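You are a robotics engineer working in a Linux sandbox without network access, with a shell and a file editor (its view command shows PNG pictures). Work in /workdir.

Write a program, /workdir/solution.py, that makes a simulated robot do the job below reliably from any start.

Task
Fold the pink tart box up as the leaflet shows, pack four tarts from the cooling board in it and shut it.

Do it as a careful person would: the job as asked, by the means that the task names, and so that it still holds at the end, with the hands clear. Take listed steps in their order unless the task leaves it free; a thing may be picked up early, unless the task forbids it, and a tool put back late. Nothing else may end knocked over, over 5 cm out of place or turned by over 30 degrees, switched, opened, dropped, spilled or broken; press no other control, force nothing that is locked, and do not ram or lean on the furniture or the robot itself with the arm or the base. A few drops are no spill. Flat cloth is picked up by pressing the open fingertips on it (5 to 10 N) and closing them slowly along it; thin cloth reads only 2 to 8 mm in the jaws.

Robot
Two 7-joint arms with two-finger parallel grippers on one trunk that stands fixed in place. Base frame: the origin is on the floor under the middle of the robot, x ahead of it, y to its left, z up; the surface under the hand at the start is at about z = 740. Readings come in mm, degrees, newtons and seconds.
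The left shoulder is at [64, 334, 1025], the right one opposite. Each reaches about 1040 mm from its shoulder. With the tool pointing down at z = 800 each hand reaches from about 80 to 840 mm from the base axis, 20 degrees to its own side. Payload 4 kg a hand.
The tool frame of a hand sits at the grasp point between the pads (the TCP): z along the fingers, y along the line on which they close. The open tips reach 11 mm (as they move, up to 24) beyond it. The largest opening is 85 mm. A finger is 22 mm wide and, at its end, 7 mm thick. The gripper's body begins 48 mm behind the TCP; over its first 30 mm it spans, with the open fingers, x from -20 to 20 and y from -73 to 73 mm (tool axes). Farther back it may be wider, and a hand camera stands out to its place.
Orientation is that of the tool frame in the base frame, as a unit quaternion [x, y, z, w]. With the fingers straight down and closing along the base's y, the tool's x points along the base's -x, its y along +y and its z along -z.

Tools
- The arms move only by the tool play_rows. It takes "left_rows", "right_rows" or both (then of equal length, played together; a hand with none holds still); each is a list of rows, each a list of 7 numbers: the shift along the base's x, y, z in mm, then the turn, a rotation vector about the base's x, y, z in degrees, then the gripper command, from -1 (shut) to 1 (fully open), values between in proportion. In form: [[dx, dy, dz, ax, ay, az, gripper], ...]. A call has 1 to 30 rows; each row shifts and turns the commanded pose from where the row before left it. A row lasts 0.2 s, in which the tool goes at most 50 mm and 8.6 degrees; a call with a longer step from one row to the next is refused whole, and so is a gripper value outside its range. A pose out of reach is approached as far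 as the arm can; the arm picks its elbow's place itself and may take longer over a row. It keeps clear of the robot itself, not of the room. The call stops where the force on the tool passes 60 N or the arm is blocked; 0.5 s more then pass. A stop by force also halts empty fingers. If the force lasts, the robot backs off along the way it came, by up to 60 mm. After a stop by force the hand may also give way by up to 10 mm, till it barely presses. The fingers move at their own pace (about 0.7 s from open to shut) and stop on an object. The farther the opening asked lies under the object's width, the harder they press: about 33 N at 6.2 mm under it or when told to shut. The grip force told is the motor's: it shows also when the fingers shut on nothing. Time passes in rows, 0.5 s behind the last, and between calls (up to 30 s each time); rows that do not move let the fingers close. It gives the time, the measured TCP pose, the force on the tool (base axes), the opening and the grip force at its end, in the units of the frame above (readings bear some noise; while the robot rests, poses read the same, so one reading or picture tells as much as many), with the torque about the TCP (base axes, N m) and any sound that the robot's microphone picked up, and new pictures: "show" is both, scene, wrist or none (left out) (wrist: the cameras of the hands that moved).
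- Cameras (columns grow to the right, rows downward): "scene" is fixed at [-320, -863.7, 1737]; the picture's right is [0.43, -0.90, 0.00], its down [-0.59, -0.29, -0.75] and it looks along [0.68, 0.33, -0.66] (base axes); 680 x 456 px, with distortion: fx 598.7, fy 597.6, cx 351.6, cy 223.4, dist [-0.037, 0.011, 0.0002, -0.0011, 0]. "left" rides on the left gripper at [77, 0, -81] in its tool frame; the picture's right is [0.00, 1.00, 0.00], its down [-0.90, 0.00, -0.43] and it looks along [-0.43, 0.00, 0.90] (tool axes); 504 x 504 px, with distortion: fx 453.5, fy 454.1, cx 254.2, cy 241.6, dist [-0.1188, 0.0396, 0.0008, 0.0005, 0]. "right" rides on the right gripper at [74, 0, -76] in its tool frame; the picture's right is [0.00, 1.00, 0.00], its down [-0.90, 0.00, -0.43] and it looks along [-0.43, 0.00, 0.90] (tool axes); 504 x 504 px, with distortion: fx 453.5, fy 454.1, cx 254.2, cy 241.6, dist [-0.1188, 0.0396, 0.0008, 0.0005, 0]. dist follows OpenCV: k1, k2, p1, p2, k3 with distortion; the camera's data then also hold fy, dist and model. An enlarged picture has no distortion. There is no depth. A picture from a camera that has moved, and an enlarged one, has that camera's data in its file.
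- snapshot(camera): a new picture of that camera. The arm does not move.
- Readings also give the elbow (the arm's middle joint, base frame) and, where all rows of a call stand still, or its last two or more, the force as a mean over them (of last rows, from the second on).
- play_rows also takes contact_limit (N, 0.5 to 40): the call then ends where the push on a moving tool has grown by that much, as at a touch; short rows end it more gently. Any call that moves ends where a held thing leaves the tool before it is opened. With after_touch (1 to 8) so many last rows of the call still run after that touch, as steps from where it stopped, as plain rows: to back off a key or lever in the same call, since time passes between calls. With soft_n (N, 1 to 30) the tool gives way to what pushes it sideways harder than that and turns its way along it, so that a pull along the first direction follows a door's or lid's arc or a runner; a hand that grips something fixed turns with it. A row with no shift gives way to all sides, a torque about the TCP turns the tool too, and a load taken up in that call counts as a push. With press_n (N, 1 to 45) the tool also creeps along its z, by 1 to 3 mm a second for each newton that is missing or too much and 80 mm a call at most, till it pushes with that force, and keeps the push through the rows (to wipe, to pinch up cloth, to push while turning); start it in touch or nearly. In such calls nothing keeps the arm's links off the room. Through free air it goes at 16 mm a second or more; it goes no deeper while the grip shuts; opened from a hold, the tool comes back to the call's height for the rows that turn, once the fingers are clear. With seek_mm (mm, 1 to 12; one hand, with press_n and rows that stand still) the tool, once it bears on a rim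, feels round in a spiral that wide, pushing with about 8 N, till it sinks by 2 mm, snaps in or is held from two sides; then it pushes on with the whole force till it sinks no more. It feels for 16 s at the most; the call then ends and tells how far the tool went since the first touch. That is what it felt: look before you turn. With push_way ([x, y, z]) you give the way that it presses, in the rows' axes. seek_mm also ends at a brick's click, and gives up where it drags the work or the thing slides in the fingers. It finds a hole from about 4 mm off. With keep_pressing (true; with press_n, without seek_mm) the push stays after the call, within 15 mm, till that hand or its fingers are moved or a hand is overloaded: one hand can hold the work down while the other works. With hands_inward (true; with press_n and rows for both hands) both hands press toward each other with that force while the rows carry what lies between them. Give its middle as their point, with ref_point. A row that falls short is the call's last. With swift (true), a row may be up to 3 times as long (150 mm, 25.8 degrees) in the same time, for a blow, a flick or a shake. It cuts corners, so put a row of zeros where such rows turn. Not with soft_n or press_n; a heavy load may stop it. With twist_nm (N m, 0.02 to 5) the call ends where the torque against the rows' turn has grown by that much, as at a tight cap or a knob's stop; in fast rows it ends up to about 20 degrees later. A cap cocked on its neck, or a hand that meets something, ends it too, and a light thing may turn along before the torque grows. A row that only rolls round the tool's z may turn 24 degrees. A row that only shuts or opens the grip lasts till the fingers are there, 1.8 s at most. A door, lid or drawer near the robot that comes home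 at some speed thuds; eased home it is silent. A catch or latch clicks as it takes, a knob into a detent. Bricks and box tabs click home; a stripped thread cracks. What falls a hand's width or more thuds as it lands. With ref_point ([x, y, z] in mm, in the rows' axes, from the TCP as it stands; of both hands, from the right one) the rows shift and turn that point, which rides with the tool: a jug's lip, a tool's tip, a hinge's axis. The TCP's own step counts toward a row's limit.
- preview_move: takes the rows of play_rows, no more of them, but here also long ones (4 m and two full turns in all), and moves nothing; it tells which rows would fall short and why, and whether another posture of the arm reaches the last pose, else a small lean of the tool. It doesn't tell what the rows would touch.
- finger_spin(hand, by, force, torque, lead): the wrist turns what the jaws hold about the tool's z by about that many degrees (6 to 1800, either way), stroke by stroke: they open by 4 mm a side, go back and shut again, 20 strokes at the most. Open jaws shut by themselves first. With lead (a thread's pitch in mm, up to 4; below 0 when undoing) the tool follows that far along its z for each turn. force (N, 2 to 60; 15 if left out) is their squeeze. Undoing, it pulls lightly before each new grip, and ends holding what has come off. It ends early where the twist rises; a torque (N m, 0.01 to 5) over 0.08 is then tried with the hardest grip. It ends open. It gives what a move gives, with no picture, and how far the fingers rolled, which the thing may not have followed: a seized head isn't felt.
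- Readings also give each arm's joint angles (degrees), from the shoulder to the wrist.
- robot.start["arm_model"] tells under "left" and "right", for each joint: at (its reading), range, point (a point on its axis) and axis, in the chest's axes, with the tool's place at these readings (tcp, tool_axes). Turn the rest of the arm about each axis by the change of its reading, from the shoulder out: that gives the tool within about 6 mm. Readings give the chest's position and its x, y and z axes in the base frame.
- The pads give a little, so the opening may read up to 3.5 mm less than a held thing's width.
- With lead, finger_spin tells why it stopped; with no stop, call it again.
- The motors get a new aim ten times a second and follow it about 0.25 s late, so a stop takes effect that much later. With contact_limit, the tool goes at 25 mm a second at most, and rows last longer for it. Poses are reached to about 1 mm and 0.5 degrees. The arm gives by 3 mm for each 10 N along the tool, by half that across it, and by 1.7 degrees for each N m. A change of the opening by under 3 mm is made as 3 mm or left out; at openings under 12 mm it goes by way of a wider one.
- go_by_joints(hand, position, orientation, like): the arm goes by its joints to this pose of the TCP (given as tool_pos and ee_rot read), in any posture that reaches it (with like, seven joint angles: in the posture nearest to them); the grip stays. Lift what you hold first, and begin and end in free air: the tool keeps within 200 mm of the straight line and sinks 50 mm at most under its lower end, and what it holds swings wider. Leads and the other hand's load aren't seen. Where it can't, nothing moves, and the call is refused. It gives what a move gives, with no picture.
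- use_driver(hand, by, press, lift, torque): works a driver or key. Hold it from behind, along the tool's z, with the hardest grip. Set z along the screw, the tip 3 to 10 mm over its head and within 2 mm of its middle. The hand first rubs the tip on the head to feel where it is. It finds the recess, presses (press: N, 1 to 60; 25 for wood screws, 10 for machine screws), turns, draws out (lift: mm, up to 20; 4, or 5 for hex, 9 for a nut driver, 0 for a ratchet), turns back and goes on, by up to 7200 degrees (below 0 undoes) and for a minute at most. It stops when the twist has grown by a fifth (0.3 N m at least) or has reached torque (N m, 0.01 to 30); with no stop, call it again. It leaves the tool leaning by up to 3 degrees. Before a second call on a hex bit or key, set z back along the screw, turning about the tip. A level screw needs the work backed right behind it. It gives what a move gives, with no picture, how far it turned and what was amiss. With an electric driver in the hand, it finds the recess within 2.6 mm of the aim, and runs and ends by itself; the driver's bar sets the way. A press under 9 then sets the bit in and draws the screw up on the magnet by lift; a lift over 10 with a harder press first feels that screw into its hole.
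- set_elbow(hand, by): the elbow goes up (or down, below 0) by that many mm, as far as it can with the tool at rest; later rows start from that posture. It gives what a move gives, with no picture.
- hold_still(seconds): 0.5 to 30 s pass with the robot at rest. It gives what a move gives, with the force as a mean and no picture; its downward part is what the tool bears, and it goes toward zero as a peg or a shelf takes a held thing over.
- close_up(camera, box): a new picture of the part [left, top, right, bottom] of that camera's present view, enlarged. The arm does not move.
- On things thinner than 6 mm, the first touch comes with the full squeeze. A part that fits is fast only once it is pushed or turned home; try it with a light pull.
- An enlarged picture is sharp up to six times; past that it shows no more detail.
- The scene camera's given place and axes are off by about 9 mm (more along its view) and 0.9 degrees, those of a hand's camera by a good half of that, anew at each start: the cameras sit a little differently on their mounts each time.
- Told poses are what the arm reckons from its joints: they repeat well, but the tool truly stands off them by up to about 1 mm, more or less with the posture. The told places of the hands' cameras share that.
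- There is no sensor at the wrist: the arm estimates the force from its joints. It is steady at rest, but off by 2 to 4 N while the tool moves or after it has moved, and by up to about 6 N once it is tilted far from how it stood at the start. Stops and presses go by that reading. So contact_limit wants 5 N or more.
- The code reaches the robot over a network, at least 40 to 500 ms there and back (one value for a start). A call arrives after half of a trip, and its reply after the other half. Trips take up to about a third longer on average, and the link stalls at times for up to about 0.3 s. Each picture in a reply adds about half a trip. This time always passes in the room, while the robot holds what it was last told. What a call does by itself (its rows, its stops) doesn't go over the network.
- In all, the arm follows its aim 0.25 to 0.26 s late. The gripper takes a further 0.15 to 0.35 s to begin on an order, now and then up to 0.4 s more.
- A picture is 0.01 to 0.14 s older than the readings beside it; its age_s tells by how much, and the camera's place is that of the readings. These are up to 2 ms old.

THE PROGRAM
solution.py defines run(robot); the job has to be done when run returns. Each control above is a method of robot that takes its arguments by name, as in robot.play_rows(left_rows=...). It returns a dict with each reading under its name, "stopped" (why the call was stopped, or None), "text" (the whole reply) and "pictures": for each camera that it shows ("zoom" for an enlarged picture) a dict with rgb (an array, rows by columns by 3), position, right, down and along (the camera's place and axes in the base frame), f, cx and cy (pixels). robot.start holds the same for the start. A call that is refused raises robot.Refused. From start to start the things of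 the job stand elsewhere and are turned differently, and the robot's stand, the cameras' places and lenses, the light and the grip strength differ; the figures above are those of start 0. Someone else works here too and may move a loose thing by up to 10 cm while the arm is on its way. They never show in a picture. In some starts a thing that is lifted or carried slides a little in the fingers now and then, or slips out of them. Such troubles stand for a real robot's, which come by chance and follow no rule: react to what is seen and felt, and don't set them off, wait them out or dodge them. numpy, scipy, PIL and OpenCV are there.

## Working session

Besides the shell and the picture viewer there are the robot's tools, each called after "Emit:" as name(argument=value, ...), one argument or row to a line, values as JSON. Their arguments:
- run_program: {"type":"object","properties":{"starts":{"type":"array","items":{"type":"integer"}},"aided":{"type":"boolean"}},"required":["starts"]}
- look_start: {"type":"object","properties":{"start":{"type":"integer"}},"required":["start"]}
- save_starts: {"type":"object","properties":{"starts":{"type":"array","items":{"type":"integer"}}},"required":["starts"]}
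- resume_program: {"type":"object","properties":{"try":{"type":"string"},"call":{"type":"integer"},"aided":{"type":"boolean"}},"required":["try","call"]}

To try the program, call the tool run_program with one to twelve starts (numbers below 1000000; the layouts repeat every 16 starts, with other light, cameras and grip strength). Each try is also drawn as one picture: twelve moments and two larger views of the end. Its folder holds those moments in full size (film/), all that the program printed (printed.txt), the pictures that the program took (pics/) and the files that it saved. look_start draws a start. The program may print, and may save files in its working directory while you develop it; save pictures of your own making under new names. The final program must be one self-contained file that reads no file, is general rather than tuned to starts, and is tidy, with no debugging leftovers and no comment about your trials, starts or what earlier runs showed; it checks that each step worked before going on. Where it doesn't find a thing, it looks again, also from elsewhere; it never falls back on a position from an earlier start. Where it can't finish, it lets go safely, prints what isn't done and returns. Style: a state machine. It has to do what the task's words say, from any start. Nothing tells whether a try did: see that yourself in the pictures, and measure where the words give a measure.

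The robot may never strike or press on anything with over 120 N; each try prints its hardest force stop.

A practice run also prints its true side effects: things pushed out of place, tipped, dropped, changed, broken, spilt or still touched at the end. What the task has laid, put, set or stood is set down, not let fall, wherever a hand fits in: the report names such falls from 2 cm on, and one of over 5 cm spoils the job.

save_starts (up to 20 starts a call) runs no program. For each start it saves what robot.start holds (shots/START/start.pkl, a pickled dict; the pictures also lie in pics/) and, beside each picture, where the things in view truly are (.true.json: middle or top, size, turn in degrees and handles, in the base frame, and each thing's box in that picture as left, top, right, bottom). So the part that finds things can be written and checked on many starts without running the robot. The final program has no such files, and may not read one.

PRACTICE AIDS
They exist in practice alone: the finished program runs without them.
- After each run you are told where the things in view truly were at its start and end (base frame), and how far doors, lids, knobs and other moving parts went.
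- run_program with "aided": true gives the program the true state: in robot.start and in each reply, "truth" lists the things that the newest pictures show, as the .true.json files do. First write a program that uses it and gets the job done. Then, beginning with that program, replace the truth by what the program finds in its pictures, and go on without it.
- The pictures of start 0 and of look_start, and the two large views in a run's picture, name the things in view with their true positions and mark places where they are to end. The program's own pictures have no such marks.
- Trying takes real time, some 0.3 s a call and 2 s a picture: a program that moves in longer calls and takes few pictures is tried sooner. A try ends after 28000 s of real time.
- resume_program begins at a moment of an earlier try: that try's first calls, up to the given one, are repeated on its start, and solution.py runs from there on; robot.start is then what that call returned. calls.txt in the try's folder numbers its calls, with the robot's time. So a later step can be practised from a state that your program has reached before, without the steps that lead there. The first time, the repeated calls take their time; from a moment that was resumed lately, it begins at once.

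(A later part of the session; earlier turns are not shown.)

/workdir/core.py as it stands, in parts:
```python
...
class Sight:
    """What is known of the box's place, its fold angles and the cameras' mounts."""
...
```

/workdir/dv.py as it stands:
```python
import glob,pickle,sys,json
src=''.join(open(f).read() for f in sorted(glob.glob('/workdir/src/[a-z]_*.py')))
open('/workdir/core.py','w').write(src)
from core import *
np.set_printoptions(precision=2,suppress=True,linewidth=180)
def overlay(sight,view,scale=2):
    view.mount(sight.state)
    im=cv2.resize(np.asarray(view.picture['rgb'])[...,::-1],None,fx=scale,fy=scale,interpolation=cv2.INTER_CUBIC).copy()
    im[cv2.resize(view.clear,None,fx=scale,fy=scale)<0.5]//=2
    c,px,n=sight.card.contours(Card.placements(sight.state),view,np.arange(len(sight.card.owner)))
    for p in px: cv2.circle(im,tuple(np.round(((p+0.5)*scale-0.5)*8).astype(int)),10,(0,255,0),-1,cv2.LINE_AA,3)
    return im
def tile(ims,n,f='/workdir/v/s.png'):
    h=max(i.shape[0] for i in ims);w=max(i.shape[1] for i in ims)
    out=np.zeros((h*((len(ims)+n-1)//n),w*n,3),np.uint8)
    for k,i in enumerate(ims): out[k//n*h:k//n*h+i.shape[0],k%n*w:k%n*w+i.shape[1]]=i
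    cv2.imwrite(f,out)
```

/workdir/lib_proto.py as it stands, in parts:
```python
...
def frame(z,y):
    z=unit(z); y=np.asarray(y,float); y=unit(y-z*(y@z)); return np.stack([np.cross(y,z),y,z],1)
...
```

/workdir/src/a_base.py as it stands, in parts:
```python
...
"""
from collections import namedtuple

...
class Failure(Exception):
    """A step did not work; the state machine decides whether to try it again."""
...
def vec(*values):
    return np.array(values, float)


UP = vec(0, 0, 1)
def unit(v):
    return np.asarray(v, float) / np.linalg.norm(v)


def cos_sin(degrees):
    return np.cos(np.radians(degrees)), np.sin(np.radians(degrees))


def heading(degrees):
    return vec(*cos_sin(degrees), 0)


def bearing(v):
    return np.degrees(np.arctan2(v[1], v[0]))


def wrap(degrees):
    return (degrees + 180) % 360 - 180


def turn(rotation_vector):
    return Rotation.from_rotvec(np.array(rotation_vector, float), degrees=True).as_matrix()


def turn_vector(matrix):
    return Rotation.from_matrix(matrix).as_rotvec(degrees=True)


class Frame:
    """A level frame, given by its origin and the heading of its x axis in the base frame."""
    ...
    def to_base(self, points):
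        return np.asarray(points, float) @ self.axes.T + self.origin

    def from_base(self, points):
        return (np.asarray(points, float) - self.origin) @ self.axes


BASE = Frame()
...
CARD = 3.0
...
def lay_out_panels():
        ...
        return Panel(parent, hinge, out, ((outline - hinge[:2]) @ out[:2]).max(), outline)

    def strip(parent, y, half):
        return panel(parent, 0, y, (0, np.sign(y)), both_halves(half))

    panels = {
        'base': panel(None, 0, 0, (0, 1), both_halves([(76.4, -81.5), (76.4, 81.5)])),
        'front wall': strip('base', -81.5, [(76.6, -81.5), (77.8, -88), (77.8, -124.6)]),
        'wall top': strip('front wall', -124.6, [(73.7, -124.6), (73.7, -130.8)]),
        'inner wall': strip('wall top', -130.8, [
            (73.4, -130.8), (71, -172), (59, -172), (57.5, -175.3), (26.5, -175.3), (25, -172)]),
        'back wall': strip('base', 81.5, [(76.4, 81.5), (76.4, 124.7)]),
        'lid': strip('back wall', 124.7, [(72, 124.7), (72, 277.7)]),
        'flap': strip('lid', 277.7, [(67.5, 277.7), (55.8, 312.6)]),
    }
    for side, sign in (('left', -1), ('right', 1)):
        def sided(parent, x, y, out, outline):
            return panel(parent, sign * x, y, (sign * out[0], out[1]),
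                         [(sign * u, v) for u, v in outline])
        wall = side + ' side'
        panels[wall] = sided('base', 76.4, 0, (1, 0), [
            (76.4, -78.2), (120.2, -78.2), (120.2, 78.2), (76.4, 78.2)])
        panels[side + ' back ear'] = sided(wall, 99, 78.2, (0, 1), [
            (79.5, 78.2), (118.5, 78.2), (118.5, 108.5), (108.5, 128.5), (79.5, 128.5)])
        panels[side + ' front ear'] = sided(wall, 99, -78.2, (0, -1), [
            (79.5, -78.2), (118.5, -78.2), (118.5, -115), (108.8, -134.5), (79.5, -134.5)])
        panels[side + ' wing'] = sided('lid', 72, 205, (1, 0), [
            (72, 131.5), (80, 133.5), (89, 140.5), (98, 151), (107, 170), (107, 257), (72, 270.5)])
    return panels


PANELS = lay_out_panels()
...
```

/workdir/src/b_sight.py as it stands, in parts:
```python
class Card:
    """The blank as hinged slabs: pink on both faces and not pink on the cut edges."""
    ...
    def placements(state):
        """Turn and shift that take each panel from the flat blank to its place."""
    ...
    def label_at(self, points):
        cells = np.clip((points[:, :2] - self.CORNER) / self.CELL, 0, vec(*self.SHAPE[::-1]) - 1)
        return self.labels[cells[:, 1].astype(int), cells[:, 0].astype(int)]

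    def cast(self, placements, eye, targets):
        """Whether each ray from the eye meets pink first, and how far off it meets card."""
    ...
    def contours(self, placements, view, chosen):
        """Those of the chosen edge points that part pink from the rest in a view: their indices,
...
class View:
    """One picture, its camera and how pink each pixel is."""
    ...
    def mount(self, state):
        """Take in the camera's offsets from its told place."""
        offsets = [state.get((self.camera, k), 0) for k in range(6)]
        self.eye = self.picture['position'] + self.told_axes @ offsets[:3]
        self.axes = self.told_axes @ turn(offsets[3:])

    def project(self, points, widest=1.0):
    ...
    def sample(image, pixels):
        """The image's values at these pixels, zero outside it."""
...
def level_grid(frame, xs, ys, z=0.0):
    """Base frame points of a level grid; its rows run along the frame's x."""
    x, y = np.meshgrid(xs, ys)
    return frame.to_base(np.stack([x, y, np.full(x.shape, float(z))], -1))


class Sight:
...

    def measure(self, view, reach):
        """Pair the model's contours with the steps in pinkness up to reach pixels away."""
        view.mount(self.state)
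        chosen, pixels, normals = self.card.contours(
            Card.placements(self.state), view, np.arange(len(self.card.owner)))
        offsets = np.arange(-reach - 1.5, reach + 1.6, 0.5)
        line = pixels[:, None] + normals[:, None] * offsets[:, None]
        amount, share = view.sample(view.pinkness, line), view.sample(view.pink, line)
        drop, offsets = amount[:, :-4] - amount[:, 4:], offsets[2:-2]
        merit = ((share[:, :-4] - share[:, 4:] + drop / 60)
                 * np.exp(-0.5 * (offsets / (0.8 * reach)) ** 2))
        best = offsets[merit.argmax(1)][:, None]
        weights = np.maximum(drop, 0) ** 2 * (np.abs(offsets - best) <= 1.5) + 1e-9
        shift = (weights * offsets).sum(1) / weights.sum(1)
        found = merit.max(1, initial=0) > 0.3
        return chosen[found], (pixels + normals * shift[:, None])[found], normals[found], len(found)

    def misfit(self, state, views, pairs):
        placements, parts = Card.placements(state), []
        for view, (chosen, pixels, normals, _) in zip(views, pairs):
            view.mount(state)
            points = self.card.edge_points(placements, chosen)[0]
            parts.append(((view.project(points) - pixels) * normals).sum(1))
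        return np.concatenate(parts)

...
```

```bash
cd /workdir && python3 - <<'E'
s=open('src/a_base.py').read()
s=s.replace("(73.4, -130.8), (71, -172), (59, -172), (57.5, -175.3), (26.5, -175.3), (25, -172)])","(73.8, -130.8), (71.3, -172.5), (59, -172.5), (57.5, -175.6), (26.5, -175.6),\n            (25, -172.5)])")
s=s.replace("[(73.7, -124.6), (73.7, -130.8)]","[(73.8, -124.6), (73.8, -130.8)]")
s=s.replace("(120.2, -78.2), (120.2, 78.2)","(120, -78.2), (120, 78.2)")
s=s.replace("(118.5, 78.2), (118.5, 108.5), (108.5, 128.5), (79.5, 128.5)","(118, 78.2), (118, 108.5), (108, 128.9), (79.5, 128.9)")
s=s.replace("(118.5, -78.2), (118.5, -115), (108.8, -134.5)","(118, -78.2), (118, -115), (108, -134.5)")
s=s.replace("(72, 131.5), (80, 133.5), (89, 140.5), (98, 151), (107, 170), (107, 257), (72, 270.5)])","(72, 130.5), (80, 132.5), (89, 139.5), (98, 151), (107.3, 170), (107.3, 257.7),\n            (72, 271.2)])")
s+='''

def carried_by(hinges):
    """The panels that move when these hinges turn."""
    moved = []
    for name, panel in PANELS.items():
        if name in hinges or panel.parent in moved:
            moved.append(name)
    return moved
'''
open('src/a_base.py','w').write(s)
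s=open('src/b_sight.py').read()
s=s.replace('''    def measure(self, view, reach):
        """Pair the model's contours with the steps in pinkness up to reach pixels away."""
        view.mount(self.state)
        chosen, pixels, normals = self.card.contours(
            Card.placements(self.state), view, np.arange(len(self.card.owner)))
''','''    def measure(self, view, reach, panels=tuple(PANELS)):
        """Pair the model's contours with the steps in pinkness up to reach pixels away."""
        view.mount(self.state)
        wanted = np.array([name in panels for name in PANELS])[self.card.owner]
        chosen, pixels, normals = self.card.contours(
            Card.placements(self.state), view, np.flatnonzero(wanted))
''')
s+='''
    def scan(self, view, ranges):
        """Set these hinges to the angles, out of their ranges, that explain the picture best."""
        panels = carried_by(ranges)

        def merit(angles):
            self.state.update(zip(ranges, angles))
            pair = self.measure(view, 3, panels)
            close = np.exp(-0.5 * (self.misfit(self.state, [view], [pair]) / 2.5) ** 2).sum()
            return close - 0.4 * pair[3]

        self.state.update(zip(ranges, max(itertools.product(*ranges.values()), key=merit)))

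    def locate(self, views, radius, turns):
        """Search round the present place for where the model's pink shape matches the pictures.
        Returns the share of that shape that was seen to match."""
        cell, box = 4.0, self.box
        near, wide = (np.arange(-count, count + 1) * cell for count in (92, 92 + int(radius / cell)))
        evidence, seen = 0, 0
        for view in views:
            view.mount(self.state)
            pixels = view.project(level_grid(box, wide, wide, CARD))
            evidence += view.sample((2 * view.pink - 1) * view.clear, pixels)
            seen += view.sample(view.clear, pixels)
        evidence = (evidence / np.maximum(seen, 1)).astype(np.float32)
        targets = level_grid(box, near, near, CARD).reshape(-1, 3)
        shape = self.card.cast(Card.placements(self.state), views[0].eye, targets)[0]
        shape = shape.reshape(len(near), -1).astype(np.float32)
        template = 2 * shape - cv2.dilate(shape, np.ones((15, 15)))
        results = []
        for angle in turns:
            turned = cv2.warpAffine(
                template, cv2.getRotationMatrix2D((92, 92), -float(angle), 1), template.shape)
            _, score, _, (i, j) = cv2.minMaxLoc(cv2.matchTemplate(evidence, turned, cv2.TM_CCORR))
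            results.append((score, wide[i + 92], wide[j + 92], angle))
        score, x, y, angle = max(results)
        self.state['x'], self.state['y'], _ = box.to_base((x, y, 0))
        self.state['yaw'] = wrap(box.yaw + angle)
        return score / np.abs(template).sum()


def colours(view, pixels):
    """Log brightness and two hues at these pixels."""
    red, green, blue = np.moveaxis(view.sample(view.rgb, pixels), -1, 0)
    total = red + green + blue + 30
    return np.dstack([np.log(total), (red - green) / total, (green - blue) / total])


class Table:
    """The table's near edge and the free room on it, from several views of the flat blank.

    Only what lies in the table's plane stays in place from view to view. The frame has its origin
    on the edge and its x axis pointing off the table.
    """

    CELL = 2.0
    SPAN = np.arange(-500, 500.1, CELL)

    def __init__(self, sight, views):
        middle = sight.box.to_base((0, 55, 0))
        self.ground = Frame(middle, bearing(-middle))
        grid = level_grid(self.ground, self.SPAN, self.SPAN)
        card = sight.card.label_at(sight.box.from_base(grid).reshape(-1, 3)).reshape(grid.shape[:2])
        away = cv2.distanceTransform((card == 0).astype(np.uint8), cv2.DIST_L2, 5) * self.CELL
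        pictures, valid = [], []
        for view in views:
            view.mount(sight.state)
            pixels = view.project(grid)
            pictures.append(colours(view, pixels))
            valid.append(cv2.erode(view.sample(view.clear, pixels), np.ones((5, 5))) > 0.99)
        pictures, valid = np.array(pictures), np.array(valid) & (away > 7)
        beside = valid & (away < 30)
        pictures -= np.median(pictures[beside], 0)
        hue = np.linalg.norm(pictures[..., 1:], axis=-1)
        plain = np.exp(-(hue / 0.035) ** 2 - (pictures[..., 0] / 0.45) ** 2)
        plain = np.where(valid, plain, 0).sum(0) / np.maximum(valid.sum(0), 1)
        self.frame = self.find_edge(pictures, valid, plain)
        coloured = np.where(valid, hue > 0.06, True).all(0) & valid.any(0)
        coloured &= self.frame.from_base(grid)[..., 0] < -5
        coloured = cv2.morphologyEx(coloured.astype(np.uint8), cv2.MORPH_OPEN, np.ones((4, 4)))
        self.room = np.minimum(cv2.distanceTransform(1 - coloured, cv2.DIST_L2, 5) * self.CELL, 500)

    def find_edge(self, pictures, valid, plain):
        pictures = [cv2.GaussianBlur(picture * (1, 4, 4), (0, 0), 1.0) for picture in pictures]
        down, right = np.array([np.gradient(picture, axis=(0, 1)) for picture in pictures]).swapaxes(0, 1)
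        steps = np.sqrt((down ** 2 + right ** 2).sum(-1))
        steps = np.where(valid, steps, np.inf).min(0) * 1.0
        rows, columns = np.nonzero((valid.sum(0) >= 2) & (steps > 0.015))
        twice = ((right + 1j * down) ** 2).sum(-1)[:, rows, columns]
        facing = np.angle((twice / (np.abs(twice) + 1e-4) * valid[:, rows, columns]).sum(0)) / 2
        inner = np.stack([columns - 5 * np.cos(facing), rows - 5 * np.sin(facing)], 1)
        strength = np.tanh(steps[rows, columns] / 0.06) * View.sample(plain.astype(np.float32), inner)
        points = np.stack([self.SPAN[columns], self.SPAN[rows]], 1)
        lines = []
        for angle in np.arange(-65, 65, 0.5):
            offsets = points @ cos_sin(angle)
            weights = strength * np.cos(facing - np.radians(angle)) ** 16 * (offsets > 15)
            votes = np.convolve(np.bincount(np.abs(offsets / 2).astype(int), weights, 3), (1, 2, 1), 'same')
            near = weights * steps[rows, columns] * (np.abs(offsets - 2 * votes.argmax() - 1) < 5)
            lines.append((votes.max(), angle, near))
        self.support, angle, weights = max(lines, key=lambda line: line[0], default=(0, 0, 0))
        if self.support < 60:
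            raise Failure("the table's edge was not found")
        centre = np.average(points, 0, weights)
        normal = np.linalg.eigh(np.cov(points.T, aweights=weights))[1][:, 0]
        normal *= np.sign(normal @ cos_sin(angle))
        return Frame(self.ground.to_base((*centre, 0)), self.ground.yaw + bearing(normal))

    def room_at(self, points):
        """Distance from points of the table's frame to the nearest thing on the table."""
        local = self.ground.from_base(self.frame.to_base(points))[..., :2]
        cells = np.clip(np.round((local - self.SPAN[0]) / self.CELL), 0, len(self.SPAN) - 1)
        return self.room[cells[..., 1].astype(int), cells[..., 0].astype(int)]


def find_tarts(view, centre, radius, cell=1.5):
    """Tarts, as (merit, middle of the top), whose tops lie at the height of centre and round it.
    A tart is a golden rim round red jam round a golden star."""
    span = np.arange(-radius - 30, radius + 30, cell)
    grid = level_grid(Frame(centre), span, span)
    pixels = view.project(grid)
    hues, clear = colours(view, pixels), view.sample(view.clear, pixels)
    red = np.clip((hues[..., 1] - hues[..., 2] - 0.14) / 0.1, 0, 1)
    gold = np.clip((hues[..., 2] - 0.07) / 0.06, 0, 1) * np.clip(hues[..., 1] / 0.05, 0, 1)
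    offsets = np.arange(-int(32 / cell), int(32 / cell) + 1) * cell
    distance = np.hypot(*np.meshgrid(offsets, offsets))

    def ring(image, inner, outer):
        kernel = np.clip(np.minimum(distance - inner, outer - distance) / cell + 0.5, 0, 1)
        kernel /= kernel.sum()
        return (cv2.filter2D(image * clear, -1, kernel)
                / np.maximum(cv2.filter2D(clear, -1, kernel), 0.7)).clip(0)

    merit = (ring(red, 14, 21) * ring(gold, 22.5, 25.5) * ring(gold, -1, 6)) ** (1 / 3)
    tarts = []
    while merit.max() > 0.45:
        top = grid[np.unravel_index(merit.argmax(), merit.shape)]
        apart = np.linalg.norm(grid - top, axis=-1)
        weights = np.maximum(merit - 0.9 * merit.max(), 0) * (apart < 10)
        tarts.append((merit.max(), (grid * weights[..., None]).sum((0, 1)) / weights.sum()))
        merit[apart < 40] = 0
    return tarts
'''
open('src/b_sight.py','w').write(s)
s=open('src/a_base.py').read()
s=s.replace("from collections import namedtuple","import itertools\nfrom collections import namedtuple")
open('src/a_base.py','w').write(s)
E
cat > src/c_arm.py <<'E'


# --------------------------------------------------------------------------------- the hands

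TIP = 24.4
WRIST = 309.0
NEAREST, FARTHEST = 290.0, 690.0
WIDE = 85.0
Pose = namedtuple('Pose', 'position axes opening', defaults=(None, None, None))
PAUSE = Pose()

TIP_CORNERS = np.array([(x, y, TIP) for x in (-11, 11) for y in (-8, 8)])
FINGER_SKIN = np.array(
    [(x, side * np.interp(back, (0, 37, 51, 88), (8, 13, 30, 62)), TIP - back)
     for back in np.arange(0, 60, 0.5) for x in (-11, 11) for side in (-1, 1)]
    + [(x, y, TIP) for x in np.linspace(-11, 11, 23) for y in (-8, 8)]
    + [(x, y, TIP) for x in (-11, 11) for y in np.linspace(-8, 8, 17)])


def tip_length(opening):
    """How far the fingertips reach beyond the TCP at this opening."""
    return np.sqrt(57.5 ** 2 - (opening / 2 - 5.7) ** 2) - 32.8


def tool(tilt=0.0, toward=0.0, camera=None):
    """Tool axes pointing down, the wrist leaning by tilt toward a heading. The camera is on the
    upper side unless its heading is given."""
    c, s = cos_sin(tilt)
    z = -(heading(toward) * s + UP * c)
    x = heading(toward + 180 if camera is None else camera)
    x = unit(x - z * (x @ z))
    return np.stack([x, np.cross(z, x), z], 1)


def lowest_point(axes):
    """From the TCP to the middle of the lowest part of the shut fingertips."""
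    corners = TIP_CORNERS @ axes.T
    weights = np.exp(5 * (corners[:, 2].min() - corners[:, 2]))
    return weights @ corners / weights.sum()


def jaws(upper, lower, x, lean):
    """The pose that sets the two fingertips' corners at these (y, z) places of the plane at x,
    with the wrist leaning toward +x."""
    upper, lower = vec(x, *upper), vec(x, *lower)
    opening = np.linalg.norm(upper - lower)
    ahead = np.cross(upper - lower, (1, 0, 0)) / opening
    c, s = cos_sin(lean)
    z, camera = ahead * c - vec(s, 0, 0), -ahead * s - vec(c, 0, 0)
    axes = np.stack([camera, np.cross(z, camera), z], 1)
    return Pose((upper + lower) / 2 - axes @ vec(-11, 0, tip_length(opening)), axes, opening)


class Crease:
    """A panel that turns about a hinge point from the direction out toward the direction inward.
    No part of it lies beyond length, above top or past right."""

    def __init__(self, hinge, out, inward, length, top=np.inf, right=np.inf):
        self.hinge, self.out, self.inward = vec(*hinge), vec(*out), vec(*inward)
        self.length, self.limits = length, vec(right, np.inf, top)

    def directions(self, angle):
        c, s = cos_sin(angle)
        return c * self.out + s * self.inward, c * self.inward - s * self.out

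    def touch(self, axes, angle, radius):
        """The pose in which the shut fingers lie against the outer face at this fold angle."""
        along, normal = self.directions(angle)
        axis = np.cross(along, normal)
        corners = TIP_CORNERS @ axes.T
        weights = np.exp(corners @ normal / 2)
        position = (along * (radius - weights @ corners @ along / weights.sum())
                    - axis * (axes[:, 2] @ axis) * TIP)
        skin = position + FINGER_SKIN @ axes.T
        skin = skin[(skin @ along <= self.length) & (skin + self.hinge <= self.limits).all(1)]
        return Pose(self.hinge + position - normal * ((skin @ normal).max() + CARD / 2), axes)

    def angle_at(self, pose):
        """The fold angle to which the shut fingers push the panel in this pose."""
        skin = pose.position + FINGER_SKIN @ pose.axes.T - self.hinge
        u, v = skin @ self.out, skin @ self.inward
        radii = np.maximum(np.hypot(u, v), CARD)
        angles = np.degrees(np.arctan2(v, u) + np.arcsin(CARD / 2 / radii))
        return angles[radii <= self.length].max(initial=0)


def shifted(pose, *shift):
    return pose._replace(position=pose.position + shift)


def backed(pose, distance):
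    return pose._replace(position=pose.position - pose.axes[:, 2] * distance)


class Arm:
    """One arm. Its poses are given in a level frame of the caller's choice."""

    def __init__(self, robot, readings, side):
        self.robot, self.readings, self.side = robot, readings, side
        model, chest = readings['arm_model'][side], np.array(readings['chest axes'], float)
        self.shoulder = readings['chest position'] + vec(*model['point'][1]) @ chest
        self.roll_sense = np.sign(vec(*model['axis'][6]) @ model['tool_axes'][2])
        self.opening = min(self.read('width'), WIDE)
        self.sounds = ''
        self.settle()

    def read(self, name):
        return self.readings[f'{self.side}_{name}']

    def pose(self, frame=BASE):
        """The measured pose."""
        axes = Rotation.from_quat(self.read('ee_rot')).as_matrix()
        return Pose(frame.from_base(self.read('tool_pos')), frame.axes.T @ axes, self.read('width'))

    def force(self, frame):
        return vec(*self.read('force')) @ frame.axes

    def settle(self):
        """Count further rows from the measured pose; right only in free air or after a stop."""
        self.position, self.axes, _ = self.pose()

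    def note(self, reply):
        self.readings.update(reply)
        self.sounds += ' '.join(line for line in reply['text'].splitlines() if 'heard' in line)
        return reply

    def wait(self, seconds):
        self.note(self.robot.hold_still(seconds=seconds))

    def strain(self, frame, poses, farthest=FARTHEST):
        """By how much the wrist would be too near to the shoulder or too far from it."""
        wrists = frame.to_base([backed(pose, WRIST).position for pose in poses])
        spans = np.linalg.norm(wrists - self.shoulder, axis=1)
        return max(NEAREST - spans.min(), spans.max() - farthest, 0)

    def homeward(self, frame, point):
        """The heading from a point toward the shoulder."""
        return bearing(frame.from_base(self.shoulder) - point)

    def stance(self, frame, points, tilts, headings, camera=None):
        """Tool axes with which the fingertips reach all these points. The tilts and the headings
        of the lean are each given as (wanted, least, most)."""
        def cost(lean):
            axes = tool(*lean, camera)
            poses = [backed(Pose(vec(*point), axes), TIP) for point in points]
            return (abs(lean[0] - tilts[0]) + 0.4 * abs(lean[1] - headings[0])
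                    + 3 * self.strain(frame, poses))

        leans = itertools.product(np.arange(tilts[1], tilts[2] + 1, 2),
                                  np.arange(headings[1], headings[2] + 1, 5))
        return tool(*min([(tilts[0], headings[0]), *leans], key=cost), camera)

    def move(self, frame, way, step=45.0, swing=8.0, **options):
        """Go through these poses in straight rows. Returns whether a touch ended the move."""
        goals, (position, axes, opening) = [], (self.position, self.axes, self.opening)
        for pose in way:
            shift = np.zeros(3) if pose.position is None else frame.to_base(pose.position) - position
            spin = np.zeros(3) if pose.axes is None else turn_vector(frame.axes @ pose.axes @ axes.T)
            opening = opening if pose.opening is None else pose.opening
            count = int(max(np.linalg.norm(shift) / step, np.linalg.norm(spin) / swing) - 1e-6) + 1
            goals += [Pose(position + shift * k / count, turn(spin * k / count) @ axes, opening)
                      for k in range(1, count + 1)]
            position, axes, _ = goals[-1]
        rows = []
        for goal in goals[:30]:
            rows.append([*map(float, goal.position - self.position),
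                         *map(float, turn_vector(goal.axes @ self.axes.T)),
                         float(np.clip(goal.opening / 42.6 - 1, -1, 1))])
            self.position, self.axes, self.opening = goal
        reply = self.note(self.robot.play_rows(**{self.side + '_rows': rows}, **options))
        stop, done = reply['stopped'] or '', len(rows)
        short = any('out of reach' in key for key in reply)
        if stop or short:
            self.settle()
        if 'left the tool' in stop:
            done = int(re.search(r'row (\d+)', stop).group(1))
        elif 'as much as was asked' in stop:
            return True
        elif stop or short:
            raise Failure(f'the {self.side} arm stopped: {stop or "out of reach"}')
        return bool(goals[done:]) and self.move(BASE, goals[done:], step, swing, **options)

    def roll_of(self, pose):
        """The tool's roll from where its camera faces away from the shoulder."""
        out = backed(pose, WRIST).position - self.shoulder
        across = np.cross(UP, out) @ pose.axes
        return np.degrees(np.arctan2(-across[0], -across[1]))

    def travel(self, frame, goal):
        """Go through free air, rolling the way that keeps the last joint in its range."""
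        end = Pose(frame.to_base(goal.position), frame.axes @ goal.axes)
        for attempt in range(3):
            self.settle()
            start = Pose(self.position, self.axes)
            normal = np.cross(start.axes[:, 2], end.axes[:, 2])
            sine = np.linalg.norm(normal) + 1e-12
            tilt = normal / sine * np.degrees(np.arctan2(sine, start.axes[:, 2] @ end.axes[:, 2]))
            twist = turn_vector((turn(tilt) @ start.axes).T @ end.axes)[2]
            joint = self.roll_sense * self.read('joint angles')[6]
            needed = self.roll_of(end) - joint - wrap(self.roll_of(start) - joint)
            twist = needed + wrap(twist - needed)
            shift = end.position - start.position
            count = int(max(np.hypot(twist, np.linalg.norm(tilt)) / 7.9, np.linalg.norm(shift) / 44)) + 1
            way = []
            for share in np.arange(1, count + 1) / count:
                pose = Pose(start.position + shift * share,
                            turn(tilt * share) @ start.axes @ turn(UP * twist * share), goal.opening)
                out = backed(pose, WRIST).position - self.shoulder
                lack = max(265 - np.linalg.norm(out), 0) * (share < 1)
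                way.append(shifted(pose, *(unit(out * (1, 1, 0)) * lack)))
            try:
                self.move(BASE, way + [PAUSE])
                return self.settle()
            except Failure as failure:
                if attempt == 2 or 'out of reach' not in str(failure):
                    raise

    def rise(self, frame, height):
        """Lift the tool straight up to this height, if it is lower."""
        self.settle()
        here = self.pose(frame)
        if here.position[2] < height - 1:
            lift = height - here.position[2]
            self.move(frame, [shifted(Pose(here.position), 0, 0, dz) for dz in (min(8, lift), lift)])
            self.settle()

    def outline(self, whole):
        """Corners of boxes that enclose the fingers, or the whole hand, in the base frame."""
        position, axes, opening = self.pose()
        half, tip = opening / 2, tip_length(opening) + 2
        boxes = [((-13, 13), (sign * (half - 2), sign * (half + 15)), (tip - 45, tip))
                 for sign in (-1, 1)]
        boxes += [((-20, 20), (sign * half, sign * 75), (-50, tip - 38)) for sign in (-1, 1)]
        if whole:
            boxes += [((-22, 22), (-75, 75), (-90, -35)), ((-60, 42), (-42, 42), (-170, -70)),
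                      ((40, 92), (-20, 20), (-110, -62)), ((-50, 80), (-50, 50), (-230, -140))]
        return [np.array(list(itertools.product(*box)), float) @ axes.T + position for box in boxes]
E
sed -i 's/^import itertools$/import itertools\nimport re/' src/a_base.py
grep -h -A0 "left the tool\|as much as was asked" runs/0*/log.txt | sort | uniq -c | sort -rn | head; grep -h "heard" runs/0*/log.txt | sort | uniq -c | head -5; grep -h "allow a turn" runs/044*/log.txt | head -3; tail -32 runs/044*/log.txt | cut -c1-200
```

```text
      3 --
      2 stopped in row 3 (right hand): the held thing left the tool; the commanded pose is now the measured one
      1 stopped in row 7 (right hand): the held thing left the tool; the commanded pose is now the measured one
      1 stopped in row 4 (left hand): the held thing left the tool; the commanded pose is now the measured one
right joints allow a turn about the tool's z of: [190.0, -260.0]
right joints allow a turn about the tool's z of: [190.0, -260.0]
right joints allow a turn about the tool's z of: [160.0, -280.0]
right_tool_pos: [414.5, -515.6, 990.5]
right_ee_rot: [0.927, -0.376, -0.001, 0.001]
right_force: [2.0, -2.1, 0.0]
right_torque: [0.36, 0.37, -0.02]
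right_width: 84.8
right_finger_force: 0.1
right_joint angles: [-57.7, 20.6, -40.8, 97.5, 14.6, 67.4, -31.2]
right_elbow: [131.0, -456.1, 1419.9]
left joints allow a turn about the tool's z of: [260.0, -250.0]
--
clock: 55.7
left_tool_pos: [304.2, -297.8, 940.0]
left_ee_rot: [0.783, -0.491, 0.326, 0.202]
left_force: [2.1, 0.6, -1.4]
left_mean force: [2.12, 0.47, -1.46]
left_torque: [0.0, 0.26, -0.35]
left_width: 85.1
left_finger_force: 0.0
left_joint angles: [78.8, 33.2, 11.5, 101.4, -32.7, 1.3, 24.8]
left_elbow: [110.0, 104.1, 1376.0]
right_tool_pos: [414.5, -515.6, 990.5]
right_ee_rot: [0.927, -0.376, -0.001, 0.001]
right_force: [2.1, -2.1, 0.0]
right_mean force: [2.09, -2.14, 0.01]
right_torque: [0.36, 0.38, -0.02]
right_width: 84.8
right_finger_force: 0.1
right_joint angles: [-57.7, 20.6, -40.8, 97.5, 14.6, 67.4, -31.2]
right_elbow: [131.0, -456.1, 1419.9]
left joints allow a turn about the tool's z of: [260.0, -250.0]
--
taken
```

```bash
cd /workdir && grep -rh "heard\|as was asked" runs/*/printed.txt runs/*/calls.txt | cut -c1-260 | sort | uniq -c | sort -rn | head -8; grep -rh "STOP" runs/*/printed.txt | cut -c1-200| sort | uniq -c | sort -rn | head -12; tail -3 runs/044*/calls.txt | cut -c1-200
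cat > t4.py <<'E'
from dv import *
D=pickle.load(open('runs/044_start4/views.pkl','rb'))
st=pickle.load(open('shots/4/start.pkl','rb'))
for h,p,r,t in D:
    a=Arm(None,{**st,**r},h)
    print(h,'j7',r[h+'_joint angles'][6],'sense',a.roll_sense,'roll_of %.1f'%a.roll_of(a.pose()),r.get(h+" joints allow a turn about the tool's z of"),a.shoulder)
for s in range(0,16,3):
    st=pickle.load(open(f'shots/{s}/start.pkl','rb'))
    for h in('left','right'):
        a=Arm(None,st,h);print(s,h,st[h+'_joint angles'][6],a.roll_sense,round(a.roll_of(a.pose())))
s=Sight(740.);s.state=pickle.load(open('v/state44.pkl','rb'))
print([x['centre'] for x in [D[8][3]['tart']]])
for i in(8,9):
    v=View('right',D[i][1]);v.mount(s.state)
    for z in(758,762,766,768,772): print(i,z,[(round(float(m),2),*np.round(p[:2],1).tolist()) for m,p in sorted(find_tarts(v,vec(760,-210,z),200),key=lambda t:t[1][0])])
E
python3 t4.py
```

```text
      1 stopped in row 6 (right hand): the force on the tool changed by as much as was asked; the commanded pose now lies on the row's line, as far along as the tool got
      1 ['heard: click, click']
      1 STOP right stopped in row 6 (right hand): the force on the tool changed by as much as was asked; the commanded pose now lies on the row's line, as far along as the tool got
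      2 STOP right stopped in row 3 (right hand): the held thing left the tool; the commanded pose is now the measured one
      2 STOP left stopped in row 4 (left hand): the held thing left the tool; the commanded pose is now the measured one
      1 STOP right stopped in row 7 (right hand): the held thing left the tool; the commanded pose is now the measured one
      1 STOP right stopped in row 6 (right hand): the force on the tool changed by as much as was asked; the commanded pose now lies on the row's line, as far along as the tool got
      1 STOP right stopped in row 5 (right hand): the held thing left the tool; the commanded pose is now the measured one
40 54.9 s play_rows
41 55.7 s play_rows
42 55.8 s snapshot
right j7 -51.5 sense -1.0 roll_of 49.3 [160.0, -280.0] [  58.9 -335.4 1024.9]
right j7 -26.8 sense -1.0 roll_of 27.1 [160.0, -280.0] [  58.9 -335.4 1024.9]
right j7 -42.9 sense -1.0 roll_of 42.6 [130.0, -270.0] [  58.9 -335.4 1024.9]
right j7 -102.3 sense -1.0 roll_of 70.8 [130.0, -300.0] [  58.9 -335.4 1024.9]
right j7 -108.0 sense -1.0 roll_of 61.7 [190.0, -300.0] [  58.9 -335.4 1024.9]
right j7 -118.7 sense -1.0 roll_of 47.9 [60.0, -300.0] [  58.9 -335.4 1024.9]
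right j7 -149.4 sense -1.0 roll_of 140.2 [30.0, -360.0] [  58.9 -335.4 1024.9]
right j7 12.9 sense -1.0 roll_of -44.6 [220.0, -200.0] [  58.9 -335.4 1024.9]
right j7 -45.8 sense -1.0 roll_of 14.0 [190.0, -230.0] [  58.9 -335.4 1024.9]
right j7 -22.1 sense -1.0 roll_of 13.1 [160.0, -200.0] [  58.9 -335.4 1024.9]
left j7 19.1 sense 1.0 roll_of -14.6 [210.0, -290.0] [  64.2  333.3 1024.9]
left j7 24.8 sense 1.0 roll_of -5.2 [260.0, -250.0] [  64.2  333.3 1024.9]
0 left 133.8 1.0 133
0 right -143.6 -1.0 169
3 left 142.3 1.0 145
3 right -137.9 -1.0 150
6 left 134.8 1.0 135
6 right -142.9 -1.0 170
9 left 128.0 1.0 132
9 right -134.2 -1.0 145
12 left 124.2 1.0 133
12 right -137.3 -1.0 152
15 left -144.5 1.0 -167
15 right 135.0 -1.0 -137
[[707.0, -102.0, 759.0]]
8 758 [(0.94, 706.5, -99.0), (0.96, 743.4, -175.9), (0.96, 780.2, -252.9), (0.96, 816.8, -329.9)]
8 762 [(0.96, 706.9, -100.5), (0.98, 743.2, -176.4), (0.98, 779.4, -252.2), (0.96, 815.6, -328.0)]
8 766 [(0.97, 707.3, -102.0), (0.97, 742.9, -176.7), (0.98, 778.7, -251.5), (0.97, 814.4, -326.1)]
8 768 [(0.96, 707.5, -103.0), (0.97, 742.8, -176.9), (0.98, 778.4, -251.1), (0.97, 813.7, -325.2)]
8 772 [(0.94, 707.8, -104.5), (0.97, 742.6, -177.3), (0.97, 777.6, -250.3), (0.96, 812.5, -323.3)]
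9 758 [(0.69, 702.1, -98.3), (0.91, 739.5, -176.3), (0.92, 777.1, -254.7)]
9 762 [(0.72, 704.5, -100.0), (0.96, 741.1, -176.6), (0.96, 778.0, -253.1)]
9 766 [(0.73, 707.0, -101.7), (0.97, 743.0, -176.6), (0.98, 778.8, -251.5)]
9 768 [(0.73, 708.1, -102.5), (0.95, 743.8, -176.7), (0.98, 779.3, -250.7)]
9 772 [(0.7, 710.7, -104.4), (0.91, 745.4, -176.7), (0.95, 780.1, -249.1)]
```

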